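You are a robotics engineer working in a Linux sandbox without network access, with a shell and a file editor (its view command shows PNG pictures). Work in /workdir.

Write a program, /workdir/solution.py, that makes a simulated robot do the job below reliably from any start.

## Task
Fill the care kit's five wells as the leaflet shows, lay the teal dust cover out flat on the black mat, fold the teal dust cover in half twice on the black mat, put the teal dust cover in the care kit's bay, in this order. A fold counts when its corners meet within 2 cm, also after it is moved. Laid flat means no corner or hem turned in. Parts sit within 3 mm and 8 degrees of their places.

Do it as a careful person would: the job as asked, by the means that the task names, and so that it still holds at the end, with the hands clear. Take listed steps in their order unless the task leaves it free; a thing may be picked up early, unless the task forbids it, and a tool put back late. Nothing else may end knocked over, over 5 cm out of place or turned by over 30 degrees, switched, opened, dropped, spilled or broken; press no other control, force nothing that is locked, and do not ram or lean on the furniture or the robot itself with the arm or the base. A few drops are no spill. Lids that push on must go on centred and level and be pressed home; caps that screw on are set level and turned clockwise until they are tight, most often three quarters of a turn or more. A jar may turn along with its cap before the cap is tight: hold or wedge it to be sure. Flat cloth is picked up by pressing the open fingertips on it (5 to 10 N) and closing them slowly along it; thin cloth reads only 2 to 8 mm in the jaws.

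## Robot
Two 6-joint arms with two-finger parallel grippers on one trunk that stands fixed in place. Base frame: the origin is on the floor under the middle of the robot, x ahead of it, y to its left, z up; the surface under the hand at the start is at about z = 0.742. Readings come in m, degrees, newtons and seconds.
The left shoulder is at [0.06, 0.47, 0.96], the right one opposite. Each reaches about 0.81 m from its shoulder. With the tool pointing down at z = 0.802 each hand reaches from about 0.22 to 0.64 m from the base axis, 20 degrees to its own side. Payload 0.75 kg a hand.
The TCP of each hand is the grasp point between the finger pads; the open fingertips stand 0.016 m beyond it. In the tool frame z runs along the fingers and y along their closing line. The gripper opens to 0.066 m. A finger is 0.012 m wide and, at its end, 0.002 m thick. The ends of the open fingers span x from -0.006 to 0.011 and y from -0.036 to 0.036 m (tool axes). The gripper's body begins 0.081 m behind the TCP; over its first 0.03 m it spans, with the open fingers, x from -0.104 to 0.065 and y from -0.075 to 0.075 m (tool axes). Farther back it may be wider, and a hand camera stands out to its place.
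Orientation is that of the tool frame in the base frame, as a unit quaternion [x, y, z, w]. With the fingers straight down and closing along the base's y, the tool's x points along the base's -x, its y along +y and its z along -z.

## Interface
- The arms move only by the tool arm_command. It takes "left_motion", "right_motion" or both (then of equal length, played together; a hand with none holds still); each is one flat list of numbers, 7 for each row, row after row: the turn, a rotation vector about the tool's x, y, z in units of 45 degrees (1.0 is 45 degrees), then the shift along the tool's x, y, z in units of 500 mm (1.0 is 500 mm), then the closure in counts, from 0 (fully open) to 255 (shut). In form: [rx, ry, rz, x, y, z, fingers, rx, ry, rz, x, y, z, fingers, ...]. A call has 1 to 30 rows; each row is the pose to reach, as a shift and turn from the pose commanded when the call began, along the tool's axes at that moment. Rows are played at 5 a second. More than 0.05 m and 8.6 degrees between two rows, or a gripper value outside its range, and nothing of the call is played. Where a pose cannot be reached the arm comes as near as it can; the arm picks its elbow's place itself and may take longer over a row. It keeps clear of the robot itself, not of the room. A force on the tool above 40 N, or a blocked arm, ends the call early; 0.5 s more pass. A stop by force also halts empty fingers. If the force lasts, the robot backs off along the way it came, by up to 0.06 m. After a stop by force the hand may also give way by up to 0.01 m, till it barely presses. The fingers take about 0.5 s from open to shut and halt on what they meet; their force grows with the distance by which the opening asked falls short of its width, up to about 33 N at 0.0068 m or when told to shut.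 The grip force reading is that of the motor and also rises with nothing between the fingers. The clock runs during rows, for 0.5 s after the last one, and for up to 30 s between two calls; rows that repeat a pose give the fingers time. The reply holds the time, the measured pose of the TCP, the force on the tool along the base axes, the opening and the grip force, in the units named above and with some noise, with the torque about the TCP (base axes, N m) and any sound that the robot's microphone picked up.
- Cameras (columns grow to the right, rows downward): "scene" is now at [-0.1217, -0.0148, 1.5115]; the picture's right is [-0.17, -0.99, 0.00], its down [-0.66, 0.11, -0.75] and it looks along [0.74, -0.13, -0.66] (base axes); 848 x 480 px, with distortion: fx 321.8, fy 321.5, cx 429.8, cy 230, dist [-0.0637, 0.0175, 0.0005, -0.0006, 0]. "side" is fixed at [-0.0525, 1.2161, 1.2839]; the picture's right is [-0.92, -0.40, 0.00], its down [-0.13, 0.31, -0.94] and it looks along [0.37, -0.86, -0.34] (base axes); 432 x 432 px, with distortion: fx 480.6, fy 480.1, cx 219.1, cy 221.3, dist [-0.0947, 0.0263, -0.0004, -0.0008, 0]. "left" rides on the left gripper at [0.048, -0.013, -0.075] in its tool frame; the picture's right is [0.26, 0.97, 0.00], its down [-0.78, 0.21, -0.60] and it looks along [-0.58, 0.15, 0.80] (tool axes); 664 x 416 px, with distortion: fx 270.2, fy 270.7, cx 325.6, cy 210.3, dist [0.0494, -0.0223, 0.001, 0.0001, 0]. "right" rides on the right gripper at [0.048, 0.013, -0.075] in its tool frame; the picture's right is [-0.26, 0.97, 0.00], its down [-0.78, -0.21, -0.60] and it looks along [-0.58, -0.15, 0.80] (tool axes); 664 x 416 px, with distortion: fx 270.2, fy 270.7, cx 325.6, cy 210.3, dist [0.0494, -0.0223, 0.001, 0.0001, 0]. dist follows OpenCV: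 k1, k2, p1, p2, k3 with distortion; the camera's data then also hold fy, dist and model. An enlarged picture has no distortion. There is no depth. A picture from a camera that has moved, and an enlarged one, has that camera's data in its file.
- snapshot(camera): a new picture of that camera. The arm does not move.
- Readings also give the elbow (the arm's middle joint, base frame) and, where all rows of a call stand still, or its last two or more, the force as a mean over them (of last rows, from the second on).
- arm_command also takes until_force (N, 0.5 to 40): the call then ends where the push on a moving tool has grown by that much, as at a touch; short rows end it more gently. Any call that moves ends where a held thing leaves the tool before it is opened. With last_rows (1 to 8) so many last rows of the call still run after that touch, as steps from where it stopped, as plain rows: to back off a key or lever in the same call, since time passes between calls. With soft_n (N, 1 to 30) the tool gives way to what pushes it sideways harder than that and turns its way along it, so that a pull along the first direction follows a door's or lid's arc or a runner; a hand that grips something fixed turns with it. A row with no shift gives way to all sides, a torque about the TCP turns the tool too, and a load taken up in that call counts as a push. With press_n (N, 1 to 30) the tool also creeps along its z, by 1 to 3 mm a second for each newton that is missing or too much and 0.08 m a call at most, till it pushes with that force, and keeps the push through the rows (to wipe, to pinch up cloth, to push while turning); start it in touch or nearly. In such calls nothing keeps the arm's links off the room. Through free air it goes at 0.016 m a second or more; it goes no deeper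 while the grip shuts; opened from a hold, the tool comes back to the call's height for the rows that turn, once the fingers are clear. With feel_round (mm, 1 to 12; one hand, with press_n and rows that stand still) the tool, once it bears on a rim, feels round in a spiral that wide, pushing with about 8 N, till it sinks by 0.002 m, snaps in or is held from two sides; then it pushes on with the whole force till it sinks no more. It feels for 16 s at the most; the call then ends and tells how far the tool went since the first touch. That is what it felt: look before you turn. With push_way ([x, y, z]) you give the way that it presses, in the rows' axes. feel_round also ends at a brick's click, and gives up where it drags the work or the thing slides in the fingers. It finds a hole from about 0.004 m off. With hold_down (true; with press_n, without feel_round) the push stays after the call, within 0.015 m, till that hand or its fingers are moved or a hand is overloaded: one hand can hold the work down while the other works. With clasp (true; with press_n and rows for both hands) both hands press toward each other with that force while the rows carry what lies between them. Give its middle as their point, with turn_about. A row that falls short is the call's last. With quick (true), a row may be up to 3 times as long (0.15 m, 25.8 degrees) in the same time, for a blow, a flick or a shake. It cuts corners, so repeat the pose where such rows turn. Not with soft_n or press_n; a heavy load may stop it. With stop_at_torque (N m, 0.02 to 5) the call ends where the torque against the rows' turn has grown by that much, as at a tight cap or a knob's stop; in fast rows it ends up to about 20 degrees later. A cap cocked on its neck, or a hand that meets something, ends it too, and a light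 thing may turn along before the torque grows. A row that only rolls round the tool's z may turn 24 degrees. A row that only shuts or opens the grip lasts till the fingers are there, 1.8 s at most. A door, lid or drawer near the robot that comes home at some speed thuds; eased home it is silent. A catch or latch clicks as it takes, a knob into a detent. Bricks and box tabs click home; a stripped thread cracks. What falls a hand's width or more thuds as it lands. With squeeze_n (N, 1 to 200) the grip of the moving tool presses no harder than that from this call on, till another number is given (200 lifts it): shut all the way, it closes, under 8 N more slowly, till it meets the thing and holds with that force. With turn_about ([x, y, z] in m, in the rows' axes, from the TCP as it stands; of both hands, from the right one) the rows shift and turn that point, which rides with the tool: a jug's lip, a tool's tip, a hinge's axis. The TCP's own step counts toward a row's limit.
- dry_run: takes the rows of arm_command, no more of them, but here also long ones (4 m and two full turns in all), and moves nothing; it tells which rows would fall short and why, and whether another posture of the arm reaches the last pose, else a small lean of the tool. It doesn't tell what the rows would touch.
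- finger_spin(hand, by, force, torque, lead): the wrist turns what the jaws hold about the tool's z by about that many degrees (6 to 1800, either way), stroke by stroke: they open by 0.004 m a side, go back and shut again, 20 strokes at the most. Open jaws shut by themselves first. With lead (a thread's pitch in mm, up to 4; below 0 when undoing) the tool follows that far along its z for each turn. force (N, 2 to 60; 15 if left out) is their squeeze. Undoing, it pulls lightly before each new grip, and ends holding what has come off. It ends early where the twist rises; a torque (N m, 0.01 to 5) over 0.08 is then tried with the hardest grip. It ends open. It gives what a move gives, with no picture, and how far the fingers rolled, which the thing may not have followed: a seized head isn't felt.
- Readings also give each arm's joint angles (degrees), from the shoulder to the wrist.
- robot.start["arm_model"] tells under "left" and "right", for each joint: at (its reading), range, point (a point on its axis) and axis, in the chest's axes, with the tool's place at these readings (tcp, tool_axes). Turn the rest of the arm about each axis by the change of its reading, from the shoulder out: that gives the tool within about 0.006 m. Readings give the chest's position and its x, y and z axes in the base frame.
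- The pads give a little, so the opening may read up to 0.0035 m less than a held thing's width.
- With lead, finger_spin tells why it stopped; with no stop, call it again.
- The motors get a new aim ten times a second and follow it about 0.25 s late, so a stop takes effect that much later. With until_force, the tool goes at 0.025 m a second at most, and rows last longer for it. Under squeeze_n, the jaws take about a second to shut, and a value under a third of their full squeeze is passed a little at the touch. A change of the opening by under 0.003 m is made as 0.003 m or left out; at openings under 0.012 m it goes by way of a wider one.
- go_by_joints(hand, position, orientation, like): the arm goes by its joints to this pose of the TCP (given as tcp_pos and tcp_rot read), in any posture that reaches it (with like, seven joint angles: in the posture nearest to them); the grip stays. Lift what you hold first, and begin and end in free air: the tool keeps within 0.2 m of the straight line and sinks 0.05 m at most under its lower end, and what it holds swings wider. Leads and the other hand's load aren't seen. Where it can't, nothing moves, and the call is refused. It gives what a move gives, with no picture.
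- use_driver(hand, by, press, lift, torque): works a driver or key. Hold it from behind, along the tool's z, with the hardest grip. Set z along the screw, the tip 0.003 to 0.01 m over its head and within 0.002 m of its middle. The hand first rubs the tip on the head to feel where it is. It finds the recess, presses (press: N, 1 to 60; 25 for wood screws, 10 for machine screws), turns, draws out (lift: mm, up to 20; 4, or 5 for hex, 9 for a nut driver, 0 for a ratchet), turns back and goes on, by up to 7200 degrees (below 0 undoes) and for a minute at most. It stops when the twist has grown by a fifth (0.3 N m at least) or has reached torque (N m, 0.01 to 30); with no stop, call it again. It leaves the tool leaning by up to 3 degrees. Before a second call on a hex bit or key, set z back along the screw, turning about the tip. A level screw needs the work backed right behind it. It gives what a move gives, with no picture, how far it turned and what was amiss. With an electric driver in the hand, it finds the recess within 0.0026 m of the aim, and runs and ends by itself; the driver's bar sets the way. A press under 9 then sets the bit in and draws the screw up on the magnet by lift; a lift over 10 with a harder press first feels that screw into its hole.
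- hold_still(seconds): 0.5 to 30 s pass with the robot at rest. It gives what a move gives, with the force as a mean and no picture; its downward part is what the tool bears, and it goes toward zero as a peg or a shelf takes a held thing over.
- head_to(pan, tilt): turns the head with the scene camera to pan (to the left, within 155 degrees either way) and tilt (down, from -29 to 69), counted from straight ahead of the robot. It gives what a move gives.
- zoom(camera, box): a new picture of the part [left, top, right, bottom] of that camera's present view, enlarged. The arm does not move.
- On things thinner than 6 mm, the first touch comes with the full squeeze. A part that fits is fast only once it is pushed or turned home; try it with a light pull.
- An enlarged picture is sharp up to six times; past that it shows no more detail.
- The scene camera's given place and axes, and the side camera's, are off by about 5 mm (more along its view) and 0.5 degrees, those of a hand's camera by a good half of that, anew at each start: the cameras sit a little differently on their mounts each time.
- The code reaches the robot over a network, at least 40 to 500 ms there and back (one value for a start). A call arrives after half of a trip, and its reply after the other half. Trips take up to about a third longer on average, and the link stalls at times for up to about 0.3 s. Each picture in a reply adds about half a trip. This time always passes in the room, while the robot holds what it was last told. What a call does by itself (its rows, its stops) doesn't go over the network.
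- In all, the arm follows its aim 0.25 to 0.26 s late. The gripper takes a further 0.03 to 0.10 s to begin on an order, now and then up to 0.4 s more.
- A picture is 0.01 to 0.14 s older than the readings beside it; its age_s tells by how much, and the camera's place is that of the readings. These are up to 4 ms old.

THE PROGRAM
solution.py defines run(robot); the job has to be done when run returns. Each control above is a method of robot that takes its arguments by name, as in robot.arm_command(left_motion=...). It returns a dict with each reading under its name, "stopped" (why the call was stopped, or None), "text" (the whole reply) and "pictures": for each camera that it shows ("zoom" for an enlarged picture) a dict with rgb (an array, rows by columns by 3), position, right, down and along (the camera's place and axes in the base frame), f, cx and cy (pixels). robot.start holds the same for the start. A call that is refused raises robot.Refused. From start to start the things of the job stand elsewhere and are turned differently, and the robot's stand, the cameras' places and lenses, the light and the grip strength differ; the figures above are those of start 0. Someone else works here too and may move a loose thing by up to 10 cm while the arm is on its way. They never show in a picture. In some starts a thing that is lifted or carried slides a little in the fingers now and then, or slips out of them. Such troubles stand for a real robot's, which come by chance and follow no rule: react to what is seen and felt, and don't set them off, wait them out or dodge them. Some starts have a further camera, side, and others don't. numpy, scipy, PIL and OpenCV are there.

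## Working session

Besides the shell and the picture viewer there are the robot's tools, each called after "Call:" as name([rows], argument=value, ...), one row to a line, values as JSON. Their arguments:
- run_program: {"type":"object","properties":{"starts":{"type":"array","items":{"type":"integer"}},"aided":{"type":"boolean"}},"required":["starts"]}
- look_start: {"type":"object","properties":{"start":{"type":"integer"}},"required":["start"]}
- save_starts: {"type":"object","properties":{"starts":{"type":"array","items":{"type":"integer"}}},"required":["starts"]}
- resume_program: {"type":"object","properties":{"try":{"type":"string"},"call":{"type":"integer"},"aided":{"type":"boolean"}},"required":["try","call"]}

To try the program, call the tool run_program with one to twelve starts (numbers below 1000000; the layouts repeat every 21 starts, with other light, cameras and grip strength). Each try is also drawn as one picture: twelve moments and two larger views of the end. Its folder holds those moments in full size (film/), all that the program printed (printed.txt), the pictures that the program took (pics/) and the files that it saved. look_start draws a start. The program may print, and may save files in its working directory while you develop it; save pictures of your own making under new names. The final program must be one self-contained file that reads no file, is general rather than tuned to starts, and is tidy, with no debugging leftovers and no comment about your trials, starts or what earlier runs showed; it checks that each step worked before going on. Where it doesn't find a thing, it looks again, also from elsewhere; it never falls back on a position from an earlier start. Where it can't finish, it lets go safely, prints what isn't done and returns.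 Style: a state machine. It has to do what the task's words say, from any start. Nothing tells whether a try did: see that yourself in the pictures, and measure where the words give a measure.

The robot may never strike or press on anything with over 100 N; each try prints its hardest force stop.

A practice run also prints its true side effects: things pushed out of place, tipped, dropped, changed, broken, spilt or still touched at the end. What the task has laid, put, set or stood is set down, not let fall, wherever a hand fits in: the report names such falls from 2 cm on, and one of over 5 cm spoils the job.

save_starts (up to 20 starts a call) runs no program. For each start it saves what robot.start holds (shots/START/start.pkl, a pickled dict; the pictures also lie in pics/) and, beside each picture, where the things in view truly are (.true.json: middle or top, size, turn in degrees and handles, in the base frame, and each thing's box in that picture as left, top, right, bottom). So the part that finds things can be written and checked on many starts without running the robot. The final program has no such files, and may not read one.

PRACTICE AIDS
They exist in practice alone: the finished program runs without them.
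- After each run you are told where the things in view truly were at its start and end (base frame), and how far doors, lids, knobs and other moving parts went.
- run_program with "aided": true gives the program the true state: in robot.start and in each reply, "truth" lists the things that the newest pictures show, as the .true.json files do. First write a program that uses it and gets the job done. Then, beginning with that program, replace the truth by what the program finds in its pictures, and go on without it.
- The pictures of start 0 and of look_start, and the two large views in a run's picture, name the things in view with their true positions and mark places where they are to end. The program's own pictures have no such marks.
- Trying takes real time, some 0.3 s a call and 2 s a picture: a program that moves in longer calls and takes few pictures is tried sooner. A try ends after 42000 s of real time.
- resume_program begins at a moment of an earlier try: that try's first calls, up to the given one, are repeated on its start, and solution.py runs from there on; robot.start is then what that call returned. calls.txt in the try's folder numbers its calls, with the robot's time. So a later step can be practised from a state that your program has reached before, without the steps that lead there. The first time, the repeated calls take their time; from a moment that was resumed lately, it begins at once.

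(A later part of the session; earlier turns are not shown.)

```bash
cd /workdir/dev && cat p8c_fold.py
```

```text
    # ------------------------------------------------------------ folding and stowing

    def see_folded(self, size, tag):
        """The cloth's outline, which has to be about a rectangle of this size."""
        self.park()
        cloth = self.see_cloth(tag)
        sides = cloth.rectangle()[2]
        if abs(sides - size).max() > 0.07 or not 0.75 < cloth.area / size.prod() < 1.45:
            raise Trouble("the dust cover has come out of its fold")
        return cloth

    def take_best(self, options):
        """Pinches in the best of these ways that keeps the hands apart; returns the pinches, or None after a miss."""
        choices = sorted(itertools.product(*options.values()), key=lambda plans: sum(plan.cost for plan in plans))
        for plans in choices:
            if len(plans) == 1 or between_hands(plans[0].pose(), plans[1].pose(), plans[0].opening) > 0.02:
                pinches = dict(zip(options, plans))
                return pinches if self.take(pinches, 3) else None
        raise Trouble("the hands cannot pinch the dust cover where it lies")

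    def drape(self, pinches, goal, facing, hang):
        """Lifts the ridge between two pinches till both halves hang, and draws them over the table's edge onto the mat.

        The ridge ends at the goal, facing this way.
        """
        rig, toward = self.rig, way(facing)
        start = (rig["left"].tip + rig["right"].tip)[:2] / 2
        turn = wrap(facing + 90 - heading(pinches["left"].point - pinches["right"].point))
        first, edge = turn - facing, goal - toward * (goal[0] - BEFORE_TABLE) / toward[0]
        carry(rig, held_path(rig, pinches, [(start, 0.1, 0)]), 0.1)
        hook("ridge", self, "half", pinches)
        carry(rig, held_path(rig, pinches, [(start + share * (edge - start), hang + 0.05, share * first)
                                            for share in np.linspace(0, 1, 9)]), 0.11)
        rig.wait(0.6)
        hook("pairs", self, "hanging")
        carry(rig, held_path(rig, pinches, [(edge + share * (goal - edge), rise * hang, np.interp(share, [0.2, 0.7], [first, turn]))
                                            for share, rise in DRAPE]), 0.09)
        hook("pairs", self, "laid")

    def leave_fold(self, aways, opening):
        """Lets go of the fold, and moves the hands apart."""
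        rig = self.rig
        apart = unit(rig["left"].tip - rig["right"].tip)[:2]
        let_go(rig, dict.fromkeys(HANDS, aways), opening)
        rig.move({name: [leaned(rig[name], rig[name].tip + at(0.03 * SIDE[name] * apart, 0.02), rig[name].pose[1])] for name in HANDS})

    def fold_once(self):
        """Both hands pinch up the line midway between the long hems, and lay the halves down with their hems toward the robot."""
        rig, cloth = self.rig, self.cloth
        self.far, self.ironed = "left" if self.mat.centre[1] > 0 else "right", 0
        side, box, corners, options = SIDE[self.far], cloth.box(), cloth.corners(), {}
        across, along = unit(box[1] - box[0]), unit(box[0] - box[3])
        for name, ends in zip(HANDS, (corners[:2], corners[:1:-1])):
            out = SIDE[name] * along
            hems = [cloth.edge(end - 0.06 * out, sign * across) for end, sign in zip(ends, (-1, 1))]
            middle = cloth.edge(np.mean(hems, 0) + 0.06 * out - STAGGER * across, out)
            plans = pinch_options(rig[name], middle - INSET * out, heading(across), 0.052, (1, 1), 0, self.blocks)
            options[name] = list(itertools.islice(plans, 3))
        hook("flat", self)
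        pinches = self.take_best(options)
        if pinches is None:
            return "inspect"
        hook("ridge", self, "ridge", pinches)
        self.foldings += 1
        self.drape(pinches, CREASE_AT * [1, side], side * STRIP_TURN, 0.135)
        self.tail = CREASE_AT * [1, side] - 0.15 * way(side * STRIP_TURN)
        self.leave_fold(way(side * STRIP_TURN), 0.04)
        return "bare_hem"

    def see_strip(self):
        """The middles of the strip's closed edge and of its hems, and the way from the former to the latter."""
        cloth = self.see_folded(STRIP, "strip")
        middle, along, sides = cloth.rectangle()
        along = along * np.sign(along[1])
        out, points = normal_of(along), []
        for sign in (-1, 1):
            ends = [cloth.edge(middle + 0.04 * sign * out + end * sides[1] / 2 * along, end * along) for end in (-1, 1)]
            points.append(cloth.edge(np.mean(ends, 0) + 0.03 * sign * out, sign * out))
        hook("strip", self, along, out, points)
        return *points, out

    def see_bare(self, hem, out, aside):
        """How much of the lower hem lies bare, so far to the left and to the right of its middle."""
        spots = {name: hem - SIDE[name] * aside * normal_of(out) for name in HANDS}
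        camera = self.rig.enlarge(at([spot + a * normal_of(out) + b * out for spot in spots.values()
                                      for a in (-0.04, 0.04) for b in (-0.05, 0.04)], MAT_Z))
        bare = {name: hem_band(camera, spot, out)[1] for name, spot in spots.items()}
        hook("bared", self, camera, bare)
        return bare

    def bare_hem(self):
        """Both hands slide the strip's upper layer toward the closed edge, till a narrow band of the lower one lies bare."""
        rig, (crease, hem, out) = self.rig, self.see_strip()
        bare, draws = self.see_bare(hem, out, 0.06), {}
        for name in HANDS:
            spot = crease + DRAW_INSET * out - SIDE[name] * DRAW_APART * normal_of(out)
            draws[name] = next(pinch_options(rig[name], spot, heading(out) + 90, DRAW_OPENING, (2, 2), 0, self.blocks), None)
        if min(bare.values()) < BARING - 0.0015 and None not in draws.values():
            travel(rig, {name: plan.pose(0.03) for name, plan in draws.items()}, self.blocks, DRAW_OPENING)
            touch_down(rig, draws)
            for _ in range(4):
                short = {name: BARING - width + 0.001 * (not width) for name, width in bare.items() if width < BARING - 0.001}
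                if short:
                    draw_back(rig, draws, {name: -(lack + 0.0005) * out for name, lack in short.items()})
                    bare = self.see_bare(hem, out, 0.06)
            rig.move({name: [lifted(rig[name], rig[name].pose, MAT_Z + 0.06)] for name in HANDS}, 0.06)
        return "fold_twice"

    def set_on_band(self, name, plan, out):
        """Presses the fingertips down on the bare band, and sets them anew till they are just outside the upper hem."""
        rig = self.rig
        for _ in range(5):
            touch_down(rig, {name: plan}, HEM_PRESS)
            short = HEM_LEAD - finger_lead(rig.look(name), plan, out).mean()
            hook("note", "lead", round((HEM_LEAD - short) * 1e3, 1))
            if abs(short) < 0.0013:
                return
            rig.move({name: [plan.pose(0.022)]}, 0.06)
            plan.point = plan.point + np.clip(0.8 * short, -0.006, 0.006) * out
        touch_down(rig, {name: plan}, HEM_PRESS)

    def fold_twice(self):
        """One hand pinches both hems at their middle, from the bare band; the other the closed edge opposite. Then they drape it."""
        rig, far, near, (crease, hem, out) = self.rig, self.far, OTHER[self.far], self.see_strip()
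        hook("ends", self, hem, out)
        bare = min(self.see_bare(hem, out, HEM_OPENING / 2).values())
        if not 0.004 < bare < 0.015:
            raise Trouble("the hems of the first fold do not lie as they should")
        hems = Pinch(hem - (bare + HEM_INSET) * out, heading(-out), HEM_TILT, HEM_OPENING, (1, 1))
        pinches = {near: hems, far: Pinch(crease + CREASE_INSET * out, heading(-out), 0, HEM_OPENING, (2, 2))}
        travel(rig, {near: hems.pose(0.025)}, self.blocks, HEM_OPENING)
        hems.point = hem_band(rig.look(near), hem, out)[0] - (bare + HEM_INSET) * out
        self.set_on_band(near, hems, out)
        travel(rig, {far: pinches[far].pose(0.035)}, self.blocks, HEM_OPENING)
        touch_down(rig, {far: pinches[far]}, HEM_PRESS)
        gather(rig, pinches, HEM_PRESS)
        hook("undrawn", self)
        lift_pinch(rig, pinches)
        hook("ridge", self, "ridge2", pinches)
        if rig[near].opening < FOUR_LAYERS or not holds(rig[far]):
            raise Trouble("a pinch has missed a layer")
        toward = way(self.spine_way())
        self.drape(pinches, PACKET_FROM + [abs(toward) @ [PACKET[1], PACKET[0] / 2], 0.04 * toward[1]], self.spine_way(), 0.19)
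        self.tail = rig[near].tip[:2] - 0.19 * toward
        return "take_spine"

    def spine_way(self):
        """The way that the packet's spine is to face: toward the case, as far as the mat leaves room behind it."""
        return np.interp(self.mat.centre[1], [-0.18, -0.08, 0.07], [-5, -15, -37])

    def plan_handover(self):
        """The left hand's pose, leaning out of the way, and the right hand's pinch beside it at the middle of the spine."""
        left, right = self.rig["left"], self.rig["right"]
        along = unit(left.tip - right.tip)[:2]
        point = (left.tip + right.tip)[:2] / 2 - 0.009 * normal_of(along)
        plans = list(pinch_options(right, point, heading(along) + 90, SPINE_OPENING, (0, 4), 0.85, self.blocks))
        for lean, plan in itertools.product(range(0, 50, 5), plans):
            pose = leaned(left, left.tip + 0.01 * UP, rot(at(normal_of(along), 0.0) * math.radians(lean)) @ left.pose[1], 0.585)
            if min(between_hands(pose, plan.pose(rise), 0.01) for rise in (0.0, 0.04)) > 0.014:
                try:
                    self.rig.trace({"right": self.trail_path(plan)}, 0.2, 60, {"right": right.posture(*plan.pose())})
                    hook("note", "handover", lean, plan.azimuth, plan.tilt)
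                    return pose, plan
                except Trouble:
                    continue
        raise Trouble("the right hand cannot take the packet over")

    def grip_spine(self, plan, force=0.0):
        """Lowers the right hand's jaws astride the raised spine and shuts them; False unless they hold all its layers."""
        rig = self.rig
        rig.move({"right": [plan.pose(0.04)]}, 0.06, opening=plan.opening)
        if force:
            touch_down(rig, {"right": plan}, force)
            gather(rig, {"right": plan}, force)
        else:
            rig.move({"right": [plan.pose(0.002)]}, 0.04)
        for opening in np.linspace(plan.opening, 0.0, 3)[1:] if not force else ():
            rig.follow({"right": [rig["right"].q] + [rig["right"].nearest(*plan.pose(0.002, width), rig["right"].q)
                                                     for width in np.linspace(rig["right"].opening, opening, 5)[1:]]}, opening)
        rig.jaws(["right"], 0.0)
        hook("spine", self, "shut")
        return rig["right"].opening > FOUR_LAYERS

    def take_spine(self):
        """While the left hand keeps the spine up, the right one pinches its middle, so that it stands there; then both let go."""
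        rig = self.rig
        hook("stack", self, "draped")
        pose, self.spine = self.plan_handover()
        let_go(rig, {"right": np.zeros(2)}, 0.024)
        carry(rig, {"left": [pose]}, 0.04)
        self.hover_over_spine()
        self.grip_spine(self.spine)
        draw_out(rig, ["left"], 0.02)
        self.park(["left"])
        hook("stack", self, "handed")
        rig.jaws(["right"], 0.024, 5)
        rig.move({"right": [self.spine.pose(0.045)]}, 0.04)
        return "check_fold"

    def hover_over_spine(self):
        """Turns the right hand as its pinch on the spine needs it, well away from the left hand, and then brings it there."""
        rig, (pos, axes) = self.rig, self.spine.pose(0.04)
        aside = pos + at(0.07 * unit(pos - rig["left"].tip)[:2], 0.02), axes
        travel(rig, {"right": aside}, self.blocks, self.spine.opening, 0.83)
        rig.move({"right": [(pos, axes)]}, 0.08)

    def see_corners(self, cloth, outs, z, view=None):
        """How far apart the packet's loose corners lie, from an enlargement of them."""
        self.tail = cloth.points[np.argmax(cloth.points @ outs.sum(0))]
        camera = self.rig.enlarge(at([self.tail + [a, b] @ outs for a in (-0.09, 0.03) for b in (-0.09, 0.03)], z), 0, view)
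        spread = corner_spread(camera, outs, z)
        hook("close", self, view, camera, spread)
        return spread

    def check_fold(self):
        """Checks that the packet's corners meet; if they do not, it is to be opened and folded anew."""
        toward = way(self.spine_way())
        cloth = self.see_folded(PACKET, "packet")
        hook("stack", self, "mat")
        self.folded = self.see_corners(cloth, np.array([-toward, -SIDE[self.far] * normal_of(toward)]), PACKET_Z) < CORNERS_MEET - UNSEEN
        return "stow" if self.folded or self.foldings >= MOST_FOLDINGS else "unfold"

    def trail_path(self, plan):
        """Poses that lead the packet by this pinch on its spine low over the rim and squarely into the bay."""
        aside, start, shares, paths = SIDE[self.far] * OFF_MIDDLE[self.far], plan.shut(), np.linspace(0, 1, 25)[:, None], []
        crab = math.degrees(math.atan2(aside, PACKET[1] / 2))
        end, out = self.kit.bay + SPINE_IN_BAY + [aside, -OVERSHOOT], way(self.spine_way() + crab)
        for swerve in np.arange(-0.1, 0.25, 0.01):
            knots = start, start + 0.09 * out, end + [swerve, 0.5 * (start[1] - end[1])], end
            spots = sum(math.comb(3, k) * shares ** k * (1 - shares) ** (3 - k) * knot for k, knot in enumerate(knots))
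            tail, turns = start - TRAIL * out, []
            for spot in spots:
                tail = spot - TRAIL * unit(spot - tail)
                turns.append(wrap(heading(spot - tail) - heading(out)))
            crowding = max(0.0, 0.11 - least_gap(self.leaflet, at(spots, MAT_Z)))
            paths.append((abs(wrap(self.spine_way() + turns[-1] + 95)) + 3000 * crowding, swerve, spots, turns))
        *_, spots, turns = min(paths)
        hook("note", "swerve", *_)
        turns = np.array(turns) * wrap(-90 - self.spine_way()) / turns[-1]
        turns += TURN_LAG[self.far] * np.interp(shares[:, 0], [0, 0.15, 0.75, 1], [0, 1, 1, 0])
        heights = np.minimum(np.interp(spots[:, 1] - self.kit.bay[1], *INTO_BAY), 0.02 + 0.8 * length(spots - start))
        steps = list(zip(spots, heights, turns, shares[:, 0])) + [(end + [0, OVERSHOOT], height, turns[-1], 1) for height in (0.038, 0.016)]
        return [leaned(self.rig["right"], at(spot, MAT_Z + height),
                       rot([math.radians(BAY_LEAN) * max(0.0, 2 * share - 1), 0, 0])
                       @ attitude(plan.azimuth + turn, plan.tilt * max(0.0, 1 - 2 * share)), 0.58)
                for spot, height, turn, share in steps]

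    def stow(self):
        """The right hand takes the packet by its spine and trails it into the bay, so that the corners stay stacked."""
        rig, plan, toward = self.rig, self.spine, way(self.spine_way())
        self.see_kit()
        plan.point = plan.point - 0.002 * toward + OFF_MIDDLE[self.far] * SIDE[self.far] * normal_of(toward)
        travel(rig, {"right": plan.pose(0.045)}, self.blocks, plan.opening)
        for opening in (0.056, 0.06, 0.064):
            plan.opening = opening
            if self.grip_spine(plan, SPINE_PRESS):
                break
            rig.jaws(["right"], 0.024, 5)
        else:
            raise Trouble("the fingers do not get hold of the whole packet")
        hook("stack", self, "regripped")
        carry(rig, {"right": self.trail_path(plan)}, 0.08)
        hook("stack", self, "laid")
        let_go(rig, {"right": np.array([0.0, 1.0])}, 0.02)
        return "check_stowed"

    def check_stowed(self):
        """Checks that the packet lies within the bay and, from straight above them, that its corners still meet."""
        rig, outs, axes = self.rig, np.array([[0.0, 1.0], [-SIDE[self.far], 0.0]]), attitude(-90)
        self.park()
        hook("bay", self)
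        hook("stack", self, "bay")
        cloth = find_cloth(self.see_kit(), BAY_Z)
        within = cloth is not None and (abs((cloth.points - self.kit.bay) @ self.kit.axes.T) < BAY_HALF + 0.012).all()
        eye = at(self.kit.bay + [-0.02, 0.125] + 0.105 * outs[1], MAT_Z + 0.2)
        travel(rig, {"right": leaned(rig["right"], eye + axes @ (TIP - CAMERA_PLACE), axes, 0.585)}, self.blocks, 0.0)
        view = rig.look("right")
        cloth = find_cloth(view, BAY_Z)
        if cloth is None:
            raise Trouble("the dust cover is not in the bay")
        margin = np.interp(self.foldings, [1, MOST_FOLDINGS], [UNSEEN, 0.0])
        self.folded = self.see_corners(cloth, outs, BAY_Z, view) < CORNERS_MEET - margin
        hook("note", "within", within, (self.tail - self.kit.bay).round(3))
        self.stowed = within and (self.folded or self.foldings >= MOST_FOLDINGS)
        return "next_item" if self.stowed else "unfold"

    def unfold(self):
        """Pinches the top layer of the folded cloth near its loose corners, so that it falls open when lifted."""
        self.park()
        cloth, options, self.folded = self.see_cloth("unfold"), [], False
        blocks = [block for block in self.blocks if block.aside(cloth.centre) > 0]
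        for corner, name, jaw_way in itertools.product(cloth.corners(), HANDS, range(0, 180, 30)):
            spot = corner + 0.06 * unit(cloth.centre - corner)
            for plan in itertools.islice(pinch_options(self.rig[name], spot, jaw_way, 0.05, (3, 3), 0, blocks), 1):
                missed = sum(length(point - spot) < 0.03 for point in self.missed)
                options.append((0.3 * plan.cost + missed + (0 if self.tail is None else 20 * length(spot - self.tail)), name, plan))
        if not options:
            raise Trouble("no hand can pinch the dust cover where it lies")
        _, name, plan = min(options, key=lambda option: option[0])
        if not self.take({name: plan}, 2):
            raise Trouble("the fingers missed the dust cover")
        self.holder = name
        carry(self.rig, {name: [upright(self.rig[name], at(plan.point, 1.05), plan.azimuth)]}, 0.15)
        return "trail"

    # ------------------------------------------------------------ recovering and ending

    def leave_cloth(self):
        """After a fold that has gone wrong: lets go of the cloth if it lies on the table, to open it again."""
        if any(holds(arm) and arm.tip[2] > MAT_Z + 0.05 for arm in self.rig.arms.values()):
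            return "recover_cloth"
        self.put_down(HANDS)
        return "unfold"

    def recover_cloth(self):
        """After a slip: trails what one hand still holds, or else looks afresh."""
        held = [name for name in HANDS if holds(self.rig[name])]
        if not held:
            self.put_down(HANDS)
            return "inspect"
        self.holder = held[0] if len(held) == 1 else self.far or held[0]
        let_go(self.rig, {OTHER[self.holder]: np.zeros(2)})
        self.park([OTHER[self.holder]])
        return "trail"

    def return_cloth(self):
        """Where the cloth cannot be trailed: sets it down on the mat."""
        if not holds(self.rig[self.holder]):
            return "recover_cloth"
        self.heap(self.rig[self.holder].tip[:2])
        return "inspect"

    def free_hands(self):
        """The last resort: lowers whatever a hand holds straight down till it is borne, lets go and withdraws."""
        rig = self.rig
        for name in HANDS:
            if holds(rig[name]):
                rig.plumb(name, MAT_Z + 0.01 - rig[name].tip[2] if self.load is None else TABLE_Z - self.load.place.foot[2])
                rig.jaws([name], min(rig[name].opening + 0.02, FULL_OPENING), 5, squeeze_n=200)
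            rig.plumb(name, 0.98 - rig[name].tip[2])
        self.load = None
        for name in HANDS:
            rig.jump(name, rig[name].posture(*self.rest_pose(name)))
        return "next_item"

    def give_up(self):
        self.free_hands()
        return "report"

    def report(self):
        """Prints what is not done."""
        undone = [f"the {item.name} is not in its well" for k, item in enumerate(ITEMS) if k not in self.packed]
        undone += ["the dust cover has not been laid out flat"] * (not self.flat)
        undone += ["the dust cover is not folded twice with its corners together"] * (not self.folded)
        undone += ["the dust cover is not in the bay"] * (not self.stowed)
        print("Not done: " + "; ".join(undone) + "." if undone else "The care kit is packed.")
        return "end"


# The state that follows when one of these fails.
FALLBACKS = {
    **dict.fromkeys(("survey", "calibrate"), "survey"),
    **dict.fromkeys(("next_item", "search", "plan_item", "grasp", "deliver", "set_down", "insert"), "recover_item"),
    **dict.fromkeys(("inspect", "take_tail", "lay_out", "smooth"), "recover_cloth"),
    "trail": "return_cloth",
    **dict.fromkeys(("pick_up", "fold_once", "bare_hem", "fold_twice", "take_spine", "check_fold", "stow", "check_stowed",
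                     "unfold"), "leave_cloth"),
    **dict.fromkeys(("recover_item", "recover_cloth", "return_cloth", "leave_cloth"), "free_hands"),
    **dict.fromkeys(("free_hands", "give_up"), "report"),
}
MOST_FAILURES = 12  # of any one state


def run(robot):
    job, state, failures = Job(robot), "survey", collections.Counter()
    while state != "end":
        try:
            state = getattr(job, state)()
        except (Trouble, robot.Refused, ValueError, IndexError) as trouble:  # the last two: a picture showed too little to fit
            print(f"{state}: {trouble}")
            failures[state] += 1
            state = FALLBACKS[state] if failures[state] < MOST_FAILURES else "give_up"
```

```bash
cd /workdir/dev && cat p6_cloth.py p7_pinch.py
```

```text
# ---------------------------------------------------------------- seeing the cloth

CLOTH = np.array([0.30, 0.44])  # along x and y, once it is laid out
STRIP, PACKET = CLOTH / [2, 1], CLOTH / 2
HEM_SPAN, DIAGONAL_SPAN = 0.422, 0.485  # between two pinches, when the cloth is taut
CLOTH_Z = MAT_Z + 0.0012

Tip = collections.namedtuple("Tip", "point inward angle clutter")


def teal(camera):
    """Mask of the cloth's colour."""
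    red, green, blue = cv2.split(cv2.GaussianBlur(camera.rgb.astype(np.float32), (0, 0), 0.8))
    cyan = np.minimum(green, blue)
    return (cyan - red > 0.24 * cyan + 4) & (abs(green - blue) < 0.55 * (np.maximum(green, blue) - red))


def dark_lines(camera, mask):
    """The thin shadows that hems and folds throw on the cloth below them, from 0 to 1."""
    value = cv2.GaussianBlur(np.log(camera.rgb[..., 1:].astype(np.float32).mean(2) + 3), (0, 0), 1.0)
    xx, yy, xy = (cv2.Sobel(value, -1, dx, dy, ksize=3) / 4 for dx, dy in ((2, 0), (0, 2), (1, 1)))
    ridge = (xx + yy) / 2 + np.hypot((xx - yy) / 2, xy)
    within = cv2.erode(mask.astype(np.uint8), np.ones((5, 5), np.uint8)) > 0
    grain = max(float(np.median(ridge[within])), 0.002) if within.any() else 1.0
    return cv2.dilate(np.clip(ridge / (3 * grain) - 1, 0, 1) * within, np.ones((3, 3), np.uint8))


class Outline:
    """The cloth's silhouette and the lines within it, laid onto the mat's plane."""

    def __init__(self, camera, contour, z):
        self.cut_off = bool(((contour < 2) | (contour > camera.size - 3)).any())
        points = camera.ground(ndimage.gaussian_filter1d(contour, 1.0, axis=0, mode="wrap"), z)[:, :2]
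        if cv2.contourArea(points.astype(np.float32), True) < 0:
            points = points[::-1]
        closed = np.vstack([points, points[:1]])
        run = np.r_[0, np.cumsum(length(np.diff(closed, axis=0)))]
        marks = np.arange(0, run[-1], 0.001)
        self.points = np.c_[np.interp(marks, run, closed[:, 0]), np.interp(marks, run, closed[:, 1])]
        self.area = cv2.contourArea(points.astype(np.float32))
        self.grid = Grid(points.min(0) - 0.06, points.max(0) + 0.06, 0.001)
        self.mask = self.grid.fill(points)
        self.centre = self.grid.xy[self.mask].mean(0)
        self.depth = self.grid.cell * (ndimage.distance_transform_edt(self.mask) - ndimage.distance_transform_edt(~self.mask))
        seen = cv2.fillPoly(np.zeros(camera.rgb.shape[:2], np.uint8), [contour.astype(np.int32)], 1)
        self.lines = self.grid.view(camera, z, dark_lines(camera, seen))
        self.tips = self.find_tips()

    def inside(self, xy):
        """How far inside the silhouette these points lie; below zero outside."""
        return self.grid.read(self.depth, xy, -0.06, 1)

    def find_tips(self):
        """The places where the silhouette comes to a point."""
        def opening_angle(reach):
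            ahead, behind = (np.roll(self.points, k, 0) - self.points for k in (-reach, reach))
            angle = np.arctan2((normal_of(ahead) * behind).sum(1), (ahead * behind).sum(1)) % (2 * np.pi)
            return np.degrees(angle), unit(unit(ahead) + unit(behind))

        wide, inward = opening_angle(25)
        angle = 0.6 * wide + 0.4 * opening_angle(8)[0]
        tips = []
        for i in np.flatnonzero((angle == ndimage.minimum_filter1d(angle, 51, mode="wrap")) & (angle < 150)):
            near = self.mask & (length(self.grid.xy - self.points[i]) < 0.035)
            tips.append(Tip(self.points[i], inward[i], angle[i], float(self.lines[near].mean()) if near.any() else 1.0))
        return tips

    def hem_between(self, start, end):
        """The likeliest hem from one point to another: the share of it that shows, and its length."""
        along, offsets = np.linspace(start, end, int(length(end - start) / 0.004)), np.arange(-0.06, 0.0601, 0.002)
        step = length(along[1] - along[0])
        places = along[:, None] + offsets[:, None] * normal_of(unit(end - start))
        shows = np.maximum(self.grid.read(self.lines, places, 0.0, 1), abs(self.inside(places)) < 0.003)
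        moves = np.arange(-2, 3)
        detour = 2 * (np.hypot(1, moves * 0.002 / step) - 1)
        cost, origins = abs(offsets) * 1000, []
        for row in shows[1:]:
            options = np.array([np.roll(np.r_[cost, [1e3] * 2], move)[:-2] for move in moves]) + detour[:, None]
            origins.append(moves[options.argmin(0)])
            cost = options.min(0) + 1 - row
        path = [int(np.argmin(cost + abs(offsets) * 1000))]
        for origin in reversed(origins):
            path.append(path[-1] - origin[path[-1]])
        path = np.array(path[::-1])
        rise = np.diff(ndimage.gaussian_filter1d(offsets[path], 2, mode="nearest"))
        return float(shows[np.arange(len(path)), path].mean()), float(np.hypot(step, rise).sum())

    def long_hems(self):
        """Pairs of tips that look like the ends of a long hem, as (doubt, left tip, right tip), best first."""
        found = []
        for one, two in itertools.combinations([tip for tip in self.tips if tip.angle < 135], 2):
            if CLOTH[1] - 0.09 < length(one.point - two.point) < CLOTH[1] + 0.025:
                share, span = self.hem_between(one.point, two.point)
                ends = sum(2 * tip.clutter + max(0.0, tip.angle - 100) / 100 for tip in (one, two))
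                far_side = (one.point[0] + two.point[0]) / 2 > self.centre[0] + 0.02
                doubt = 4 * (1 - share) + 20 * max(0.0, abs(span - CLOTH[1] + 0.005) - 0.01) + ends + 0.3 * far_side
                found.append((doubt, *sorted((one, two), key=lambda tip: -tip.point[1])))
        return sorted(found, key=lambda hem: hem[0])

    def box(self):
        """Corners of the tightest rectangle: near left, far left, far right, near right."""
        corners = cv2.boxPoints(cv2.minAreaRect(self.points.astype(np.float32))).astype(float)
        return corners[[np.argmax(corners @ way(direction)) for direction in (135, 45, -45, -135)]]

    def rectangle(self):
        """Middle of the tightest rectangle, the direction of its long sides, and its width and length."""
        middle, sides, turn = cv2.minAreaRect(self.points.astype(np.float32))
        return np.array(middle), way(turn if sides[0] > sides[1] else turn + 90), np.sort(sides)

    def edge(self, point, direction):
        """Where the silhouette ends along the direction, near this point."""
        steps = np.arange(-0.05, 0.05, 0.0005)
        within = steps[self.inside(point + steps[:, None] * direction) > 0]
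        if not len(within):
            raise Trouble("the dust cover does not lie as it should")
        return point + direction * within.max()

    def corners(self):
        """The silhouette's outermost points toward the corners of its box."""
        box = self.box()
        outward = unit(box - np.roll(box, 1, 0)) + unit(box - np.roll(box, -1, 0))
        return self.points[np.argmax(self.points @ outward.T, 0)]

    def hem_corners(self):
        """The corners as the hems near them point to them; a curled tip does not mislead here."""
        box = self.box()
        ways = np.stack([unit(box - np.roll(box, turn, 0)) for turn in (1, -1)], 1)
        return np.array([sum(out * (self.edge(corner - 0.055 * other, out) @ out) for out, other in (pair, pair[::-1]))
                         for corner, pair in zip(self.corners(), ways)])

    def tip_at(self, point):
        near = self.grid.xy[self.mask & (length(self.grid.xy - point) < 0.035)]
        return Tip(point, unit(near.mean(0) - point), 360 * len(near) * self.grid.cell ** 2 / (math.pi * 0.035 ** 2), 0.0)

    def bite(self, spot, jaw_way, widest):
        """Middle and opening of jaws that close through the spot: astride the cloth, or else across its nearer edge."""
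        steps, direction = np.arange(-0.06, 0.0601, 0.001), way(jaw_way)
        lines = spot + steps[:, None, None] * direction + np.array([[-0.006], [0.0], [0.006]]) * normal_of(direction)
        free = (self.inside(lines) < 0).all(1)
        low, high = max(steps[free & (steps < 0)], default=-0.06), min(steps[free & (steps > 0)], default=0.06)
        if high - low < 0.052:
            return spot + direction * (low + high) / 2, min(high - low + 0.018, 0.064)
        edge, sign = (low, 1) if -low < high else (high, -1)
        return spot + direction * (edge + sign * (widest / 2 - 0.007)), widest


def find_cloth(camera, z=CLOTH_Z):
    mask = cv2.morphologyEx(teal(camera).astype(np.uint8), cv2.MORPH_OPEN, np.ones((2, 2), np.uint8))
    mask = cv2.morphologyEx(mask, cv2.MORPH_CLOSE, np.ones((3, 3), np.uint8))
    contours = [c[:, 0].astype(float) for c in cv2.findContours(mask, cv2.RETR_EXTERNAL, cv2.CHAIN_APPROX_NONE)[0]
                if len(c) > 20]
    contours = [c for c in contours if (camera.ray(c)[:, 2] < -0.2).all() and camera.ground(c, z)[:, 0].min() < 0.8]
    if not contours:
        return None
    outline = Outline(camera, max(contours, key=lambda c: cv2.contourArea(c.astype(np.float32))), z)
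    return outline if outline.area > 0.003 else None


def hem_band(camera, near, out):
    """Where the lowest hem runs near this point, and how much of it the hem above leaves bare."""
    steps = np.arange(-0.04, 0.03, 0.00025)
    places = near + steps[:, None, None] * out + np.linspace(-0.016, 0.016, 17)[:, None] * normal_of(out)
    pixels = camera.pixel(at(places, MAT_Z + 0.002))
    covered = steps[sample(teal(camera).astype(np.float32), pixels, 0.0).mean(1) > 0.5]
    if len(covered) < 20:
        raise Trouble("the dust cover does not lie as it should")
    shade = np.log(sample(camera.rgb[..., 1], pixels, 0.0) + 3).mean(1)
    dips = ndimage.gaussian_filter1d(shade, 3, order=2) * (abs(covered.max() - 0.016 - steps) < 0.0125)
    return near + covered.max() * out, covered.max() - steps[dips.argmax()] if dips.max() > 0.0012 else 0.0


def finger_lead(camera, plan, out):
    """How far the open fingertips, which touch the cloth, stand out beyond its upper hem."""
    edge, bare = hem_band(camera, plan.point, out)
    steps, aside = np.arange(-0.024, -0.0015, 0.00025), plan.opening / 2 + np.linspace(-0.006, 0.01, 33)
    cloth, leads = teal(camera).astype(np.float32), []
    for side in (-1, 1):
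        places = edge + steps[:, None, None] * out + side * aside[:, None] * normal_of(out)
        hidden = (sample(cloth, camera.pixel(at(places, MAT_Z + 0.002)), 0.0) < 0.5).any(1)
        runs = ndimage.label(hidden)[0]
        leads.append(bare + (steps[runs == np.bincount(runs[hidden]).argmax()].max() if hidden.any() else steps[0]))
    return np.array(leads)


def corner_spread(camera, outs, z):
    """How far apart the packet's loose corners lie; outs are roughly their hems' outward ways.

    The lower corners show in the silhouette; the top one is where the layer within all the hems' shadows ends.
    """
    cloth = find_cloth(camera, z)
    if cloth is None:
        raise Trouble("the corners of the dust cover are not in sight")
    rim = np.roll(cloth.points, -int(np.argmax(cloth.points @ outs.sum(0))), 0)
    outward = heading(unit(rim[25] - rim[65]) + unit(rim[-25] - rim[-65]))
    sharp = (unit(np.roll(rim, 3, 0) - rim) * unit(np.roll(rim, -3, 0) - rim)).sum(1) > -0.6
    convex = (normal_of(np.roll(rim, -3, 0) - rim) * (np.roll(rim, 3, 0) - rim)).sum(1) > 0
    grid = Grid(rim[0] - 0.09, rim[0] + 0.09, 0.0005)
    depth = (rim[0] - grid.xy) @ np.array([way(outward - 45), way(outward + 45)]).T
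    shadows = ndimage.label(grid.view(camera, z, dark_lines(camera, teal(camera))) > 0.7, np.ones((3, 3)))[0]
    long = [k + 1 for k, box in enumerate(ndimage.find_objects(shadows)) if length(shadows[box].shape) * grid.cell > 0.018]
    room = grid.cell * ndimage.distance_transform_edt((cloth.inside(grid.xy) > 0) & ~np.isin(shadows, long))
    layers = ndimage.label((room > 0.006) & (depth.max(-1) < 0.065))[0]
    innermost = layers[(layers > 0) & (depth.min(-1) > 0.05)]
    if not len(innermost):
        return math.inf
    top = grid.xy[layers == np.bincount(innermost).argmax()]
    corners = np.vstack([rim[0], top[np.argmax(top @ way(outward))] + 0.009 * way(outward),
                         rim[sharp & convex & (length(rim - rim[0]) < 0.045) & camera.shows(at(rim, z), 12)]])
    hook("spread", grid, layers, corners)
    return length(corners[:, None] - corners).max()

# ---------------------------------------------------------------- handling the cloth

STIFFNESS = np.array([340.0, 340.0, 340.0, 100.0, 100.0, 100.0])  # N m a radian, for each joint
PRESS = 7.0
LAYER = 0.002
DECK = Block((0.0, 0.0), 0.895, half=(0.157, 0.8))  # the robot's own


class Slip(Trouble):
    """What a hand held has left it."""


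class Pinch:
    """Where and how a hand pinches cloth.

    layers counts the cloth under the finger on the tool's -y and +y side; still is the side (-1 or 1) whose
    finger stays put while the other sweeps, or 0 if both move.
    """

    def __init__(self, point, azimuth, tilt, opening, layers, still=0, cost=0.0):
        self.point, self.azimuth, self.tilt, self.opening = np.array(point[:2], float), azimuth, tilt, opening
        self.layers, self.still, self.cost = layers, still, cost

    def pose(self, rise=0.0, opening=None):
        """The tool's pose once the jaws have closed to this opening."""
        opening = max(self.opening if opening is None else opening, 2 * LAYER * max(*self.layers, 1))
        low, high = (max(LAYER * count - 0.001, 0.0006) for count in self.layers)
        bank = float(np.clip((high - low) / opening, -0.12, 0.12))
        centre = self.point + self.still * way(self.azimuth + 90) * (self.opening - opening) / 2
        level = (low + high) / 2 + self.still * (high - low - bank * opening) / 2
        level += 0.005 * abs(math.sin(math.radians(self.tilt)))
        return tip_pose(at(centre, MAT_Z + level + rise), attitude(self.azimuth, self.tilt, math.degrees(bank)))

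    def shut(self):
        """Where the fingers meet."""
        return self.point + self.still * way(self.azimuth + 90) * self.opening / 2


def deck_gap(pose):
    return least_gap([DECK], pose[0] + BODY_POINTS @ pose[1].T)


def azimuth_of(axes):
    return heading(axes[:, 1]) - 90


def upright(arm, tip, azimuth):
    """The pose with the fingers' ends at tip, as upright as the reach and as near the azimuth as the wrist allows."""
    bearing = arm.bearing(tip)
    return leaned(arm, np.asarray(tip, float), attitude(bearing + np.clip(wrap(azimuth - bearing), -120, 120)))


def pinch_options(arm, point, jaw_way, opening, layers, still, blocks, cost=0.0):
    """The ways, best first, in which the arm can pinch with jaws that close along jaw_way."""
    options = []
    for flip in (1, -1):
        azimuth = jaw_way - 90 * flip
        swing = wrap(azimuth - arm.bearing(point))
        for tilt in (-40, -34, -28, -20, -10, 0, 10, 20, 28, 34, 40) if abs(swing) < 165 else ():
            plan = Pinch(point, azimuth, tilt, opening, layers[::flip], still * flip)
            stretch = [arm.stretch(*plan.pose(0.0, width)) for width in (opening, 0.0)]
            plan.cost = cost + (tilt / 25) ** 2 + (swing / 80) ** 2 + max(0, max(stretch) - 0.57) * 80
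            if min(stretch) > 0.24 and max(stretch) < 0.588:
                options.append(plan)
    for plan in sorted(options, key=lambda plan: plan.cost):
        if hand_gap(plan.pose(), opening, blocks) > 0.005 and deck_gap(plan.pose()) > 0.012:
            q = arm.posture(*plan.pose())
            if q is not None and abs(q[5]) < 2.88 and q[4] > 0.3 and forearm_gap(arm, q, blocks) > 0.01:
                yield plan


def plan_pinch(arm, outline, spot, jaw_way, blocks, weight, facing):
    """The best way for this arm to pinch the cloth at the spot, with jaws closing about along jaw_way; or None.

    If facing is a point, the hand's azimuth has to be toward it.
    """
    plans = []
    for off in sorted(range(-60, 61, 10), key=abs):
        cost = weight * (off / 20) ** 2
        if all(cost < plan.cost for plan in plans):
            point, opening = outline.bite(spot, jaw_way + off, 0.056)
            layers = (outline.inside(point + np.outer([-1, 1], way(jaw_way + off)) * opening / 2) > 0).astype(int)
            options = pinch_options(arm, point, jaw_way + off, opening, layers, layers[1] - layers[0], blocks, cost)
            plans += itertools.islice((plan for plan in options
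                                       if facing is None or way(plan.azimuth) @ unit(facing[:2] - spot) > -0.1), 1)
    return min(plans, key=lambda plan: plan.cost, default=None)


def plan_tip_pinch(arm, outline, tip, blocks, facing=None):
    """A pinch astride a pointed tip, or across the edge of a blunt one."""
    pointed = tip.angle < 118
    spot = tip.point + tip.inward * (0.022 if tip.angle < 85 else 0.016)
    return plan_pinch(arm, outline, spot, heading(tip.inward) + 90 * pointed, blocks, 1.0 if pointed else 0.3, facing)


def holds(arm):
    return arm.grip > 250 and arm.opening > 0.0003 and not arm.bereft


def pressing(arm, q, force, opening):
    """The row that holds the fingertips at this posture and presses them down; it leads the joints past their friction."""
    pos, _, points, ways = arm.chain(q)
    levers, (sag, trail) = Arm.jacobian(pos, points, ways)[2], arm.play(q)
    return np.r_[q - sag - force * levers / STIFFNESS - trail * np.clip(levers / 0.15, -1, 1) * np.clip(force, 0, 1), counts(opening)]


def pinch(rig, plans, blocks, tries=1):
    """Presses the open fingertips down, closes them slowly and lifts a little; returns the hands that hold cloth."""
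    travel(rig, {name: plan.pose(0.035) for name, plan in plans.items()}, blocks,
           {name: plan.opening for name, plan in plans.items()})
    empty = dict(plans)
    for left in reversed(range(tries)):
        touch_down(rig, empty)
        gather(rig, empty)
        lift_pinch(rig, empty)
        empty = {name: plan for name, plan in empty.items() if not holds(rig[name])}
        if not empty or not left:
            break
        hook("note", "pinch again", list(empty))
        for name, plan in empty.items():
            plan.opening = min(plan.opening + 0.005, 0.064)
            rig.jaws([name], plan.opening)
    return [name for name in plans if name not in empty]


def touch_down(rig, plans, force=PRESS):
    """Lowers the open fingertips onto the cloth and presses them down."""
    hook("hover", rig, plans)
    postures = rig.trace({name: [plan.pose()] for name, plan in plans.items()}, 0.035, 36)
    rig.send({name: rig.aims(name, postures[name]) + [pressing(rig[name], postures[name][-1], force, plan.opening)]
              for name, plan in plans.items()})
    hook("down", rig, plans)


def draw_back(rig, plans, shifts):
    """Moves the pressing fingertips, and the top layer with them, by these shifts."""
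    starts = {name: rig[name].tip[:2] for name in shifts}
    for _ in range(4):
        tracks = {}
        for name, shift in shifts.items():
            arm, plan = rig[name], plans[name]
            left = length(shift) - (arm.tip[:2] - starts[name]) @ unit(shift)
            for _ in range(3 if left > 0.001 else 0):
                plan.point = plan.point + unit(shift) * left / 3
                tracks.setdefault(name, []).append(pressing(arm, arm.nearest(*plan.pose(), arm.q), 0.6 * PRESS, plan.opening))
        if not tracks:
            return
        rig.send(tracks)


def gather(rig, plans, force=PRESS):
    """Closes the pressing fingertips slowly."""
    tracks = {name: [] for name in plans}
    for name, plan in plans.items():
        q = rig[name].q
        for share in np.linspace(1, 0, 17)[1:]:
            q = rig[name].nearest(*plan.pose(0.0, share * plan.opening), q)
            tracks[name].append(pressing(rig[name], q, force * (0.4 + 0.5 * share), share * plan.opening))
    done = 0
    for least in range(1, 16, 2):
        if rig.send({name: track[done:] for name, track in tracks.items()}):
            break
        done = max(least, min(int(np.interp(-rig[name].opening, [-plan.opening, 0], [-1, 15])) for name, plan in plans.items()))
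    hook("shut", rig, plans)


def lift_pinch(rig, plans, rise=0.035):
    rig.jaws(plans, 0.0)
    for _ in range(3):
        if rig.move({name: [plan.pose(rise, 0.0)] for name, plan in plans.items()}, speed=0.05, opening=0.0):
            break
    hook("lift", rig, plans)


def carry_along(rig, postures, holders=None):
    """Moves hands, of which these or all hold something, and goes on after a stop as long as they still hold it."""
    for _ in range(4):
        arrived = rig.follow(postures)
        if not all(holds(rig[name]) for name in holders or postures):
            raise Slip("the load slipped out of the fingers")
        if arrived:
            return
        done = int(np.argmin(sum(length(np.array(track) - rig[name].q) for name, track in postures.items())))
        postures = {name: [rig[name].q] + track[min(done + 1, len(track) - 1):] for name, track in postures.items()}
    raise Trouble(f"the hand keeps being stopped: {rig.stopped}")


def carry(rig, paths, speed=0.13):
    carry_along(rig, rig.trace(paths, speed, 36))


def held_path(rig, pinches, steps):
    """Poses that carry what these pinches hold, taut and as one piece, through steps of (place, rise, turn)."""
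    middle, paths = np.mean([plan.point for plan in pinches.values()], 0), {}
    for name, plan in pinches.items():
        arm, (pos, axes), paths[name] = rig[name], plan.pose(0.0, 0.0), []
        offset = plan.point - middle + 0.0013 * unit(plan.point - middle)
        for place, rise, turn in steps:
            tip = at(place, (pos + axes @ TIP)[2] + rise) + rot(UP * math.radians(turn)) @ at(offset, 0.0)
            swing = wrap(plan.azimuth - arm.bearing(plan.point)) + turn + arm.bearing(plan.point) - arm.bearing(tip)
            twist = np.clip(swing, -155, 155) - swing
            paths[name].append(leaned(arm, tip, rot(UP * math.radians(turn + twist)) @ axes, 0.585))
    return paths


def let_go(rig, aways, opening=0.03):
    """Opens the jaws, each toward the given direction while its other finger stays put, and lifts them clear."""
    starts = {}
    for name, away in aways.items():
        axes = rig[name].pose[1]
        shift = axes[:, 1] * float(np.clip(3 * (at(away, 0.0) @ axes[:, 1]), -1, 1)) * opening / 2
        starts[name] = rig[name].tip + at(shift, max(shift[2], 0.0) + 0.001), axes
    rig.move({name: [leaned(rig[name], tip, axes, 0.588)] for name, (tip, axes) in starts.items()}, 0.02, opening=opening)
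    rig.move({name: [leaned(rig[name], tip + at(aways[name] * out, up), axes, 0.588) for out, up in ((0.004, 0.025), (0.01, 0.06))]
              for name, (tip, axes) in starts.items()}, speed=0.08, opening=opening)


def flat_axes(side, direction, dip, roll=0.0):
    """Tool axes for a flat grip from the left or the right: one finger above the other, pointing down by dip."""
    return attitude(side * direction, 90 - dip) @ rot([0, 0, -side * math.radians(90 + roll)])


def draw_out(rig, names, opening=0.018):
    """Opens leaning jaws above their lower fingers, and draws them back from the cloth."""
    paths = {}
    for name in names:
        tip, axes = rig[name].tip, rig[name].pose[1]
        tip = tip + axes[:, 1] * np.clip(3 * axes[2, 1], -1, 1) * opening / 2
        paths[name] = [leaned(rig[name], tip - back * axes[:, 2], axes, 0.588) for back in (0.0, 0.07)]
    rig.move({name: path[:1] for name, path in paths.items()}, 0.02, opening=opening)
    rig.move({name: path[1:] for name, path in paths.items()}, 0.06)


def pointing_in(arm, tip, dip, roll):
    """The pose at tip in which the fingers point across to the other side, as far as the reach allows."""
    for direction in range(-90, -44, 2):
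        axes = flat_axes(SIDE[arm.name], direction, dip, roll)
        if arm.stretch(*tip_pose(tip, axes)) < 0.58:
            break
    return leaned(arm, np.asarray(tip), axes, 0.582)
```

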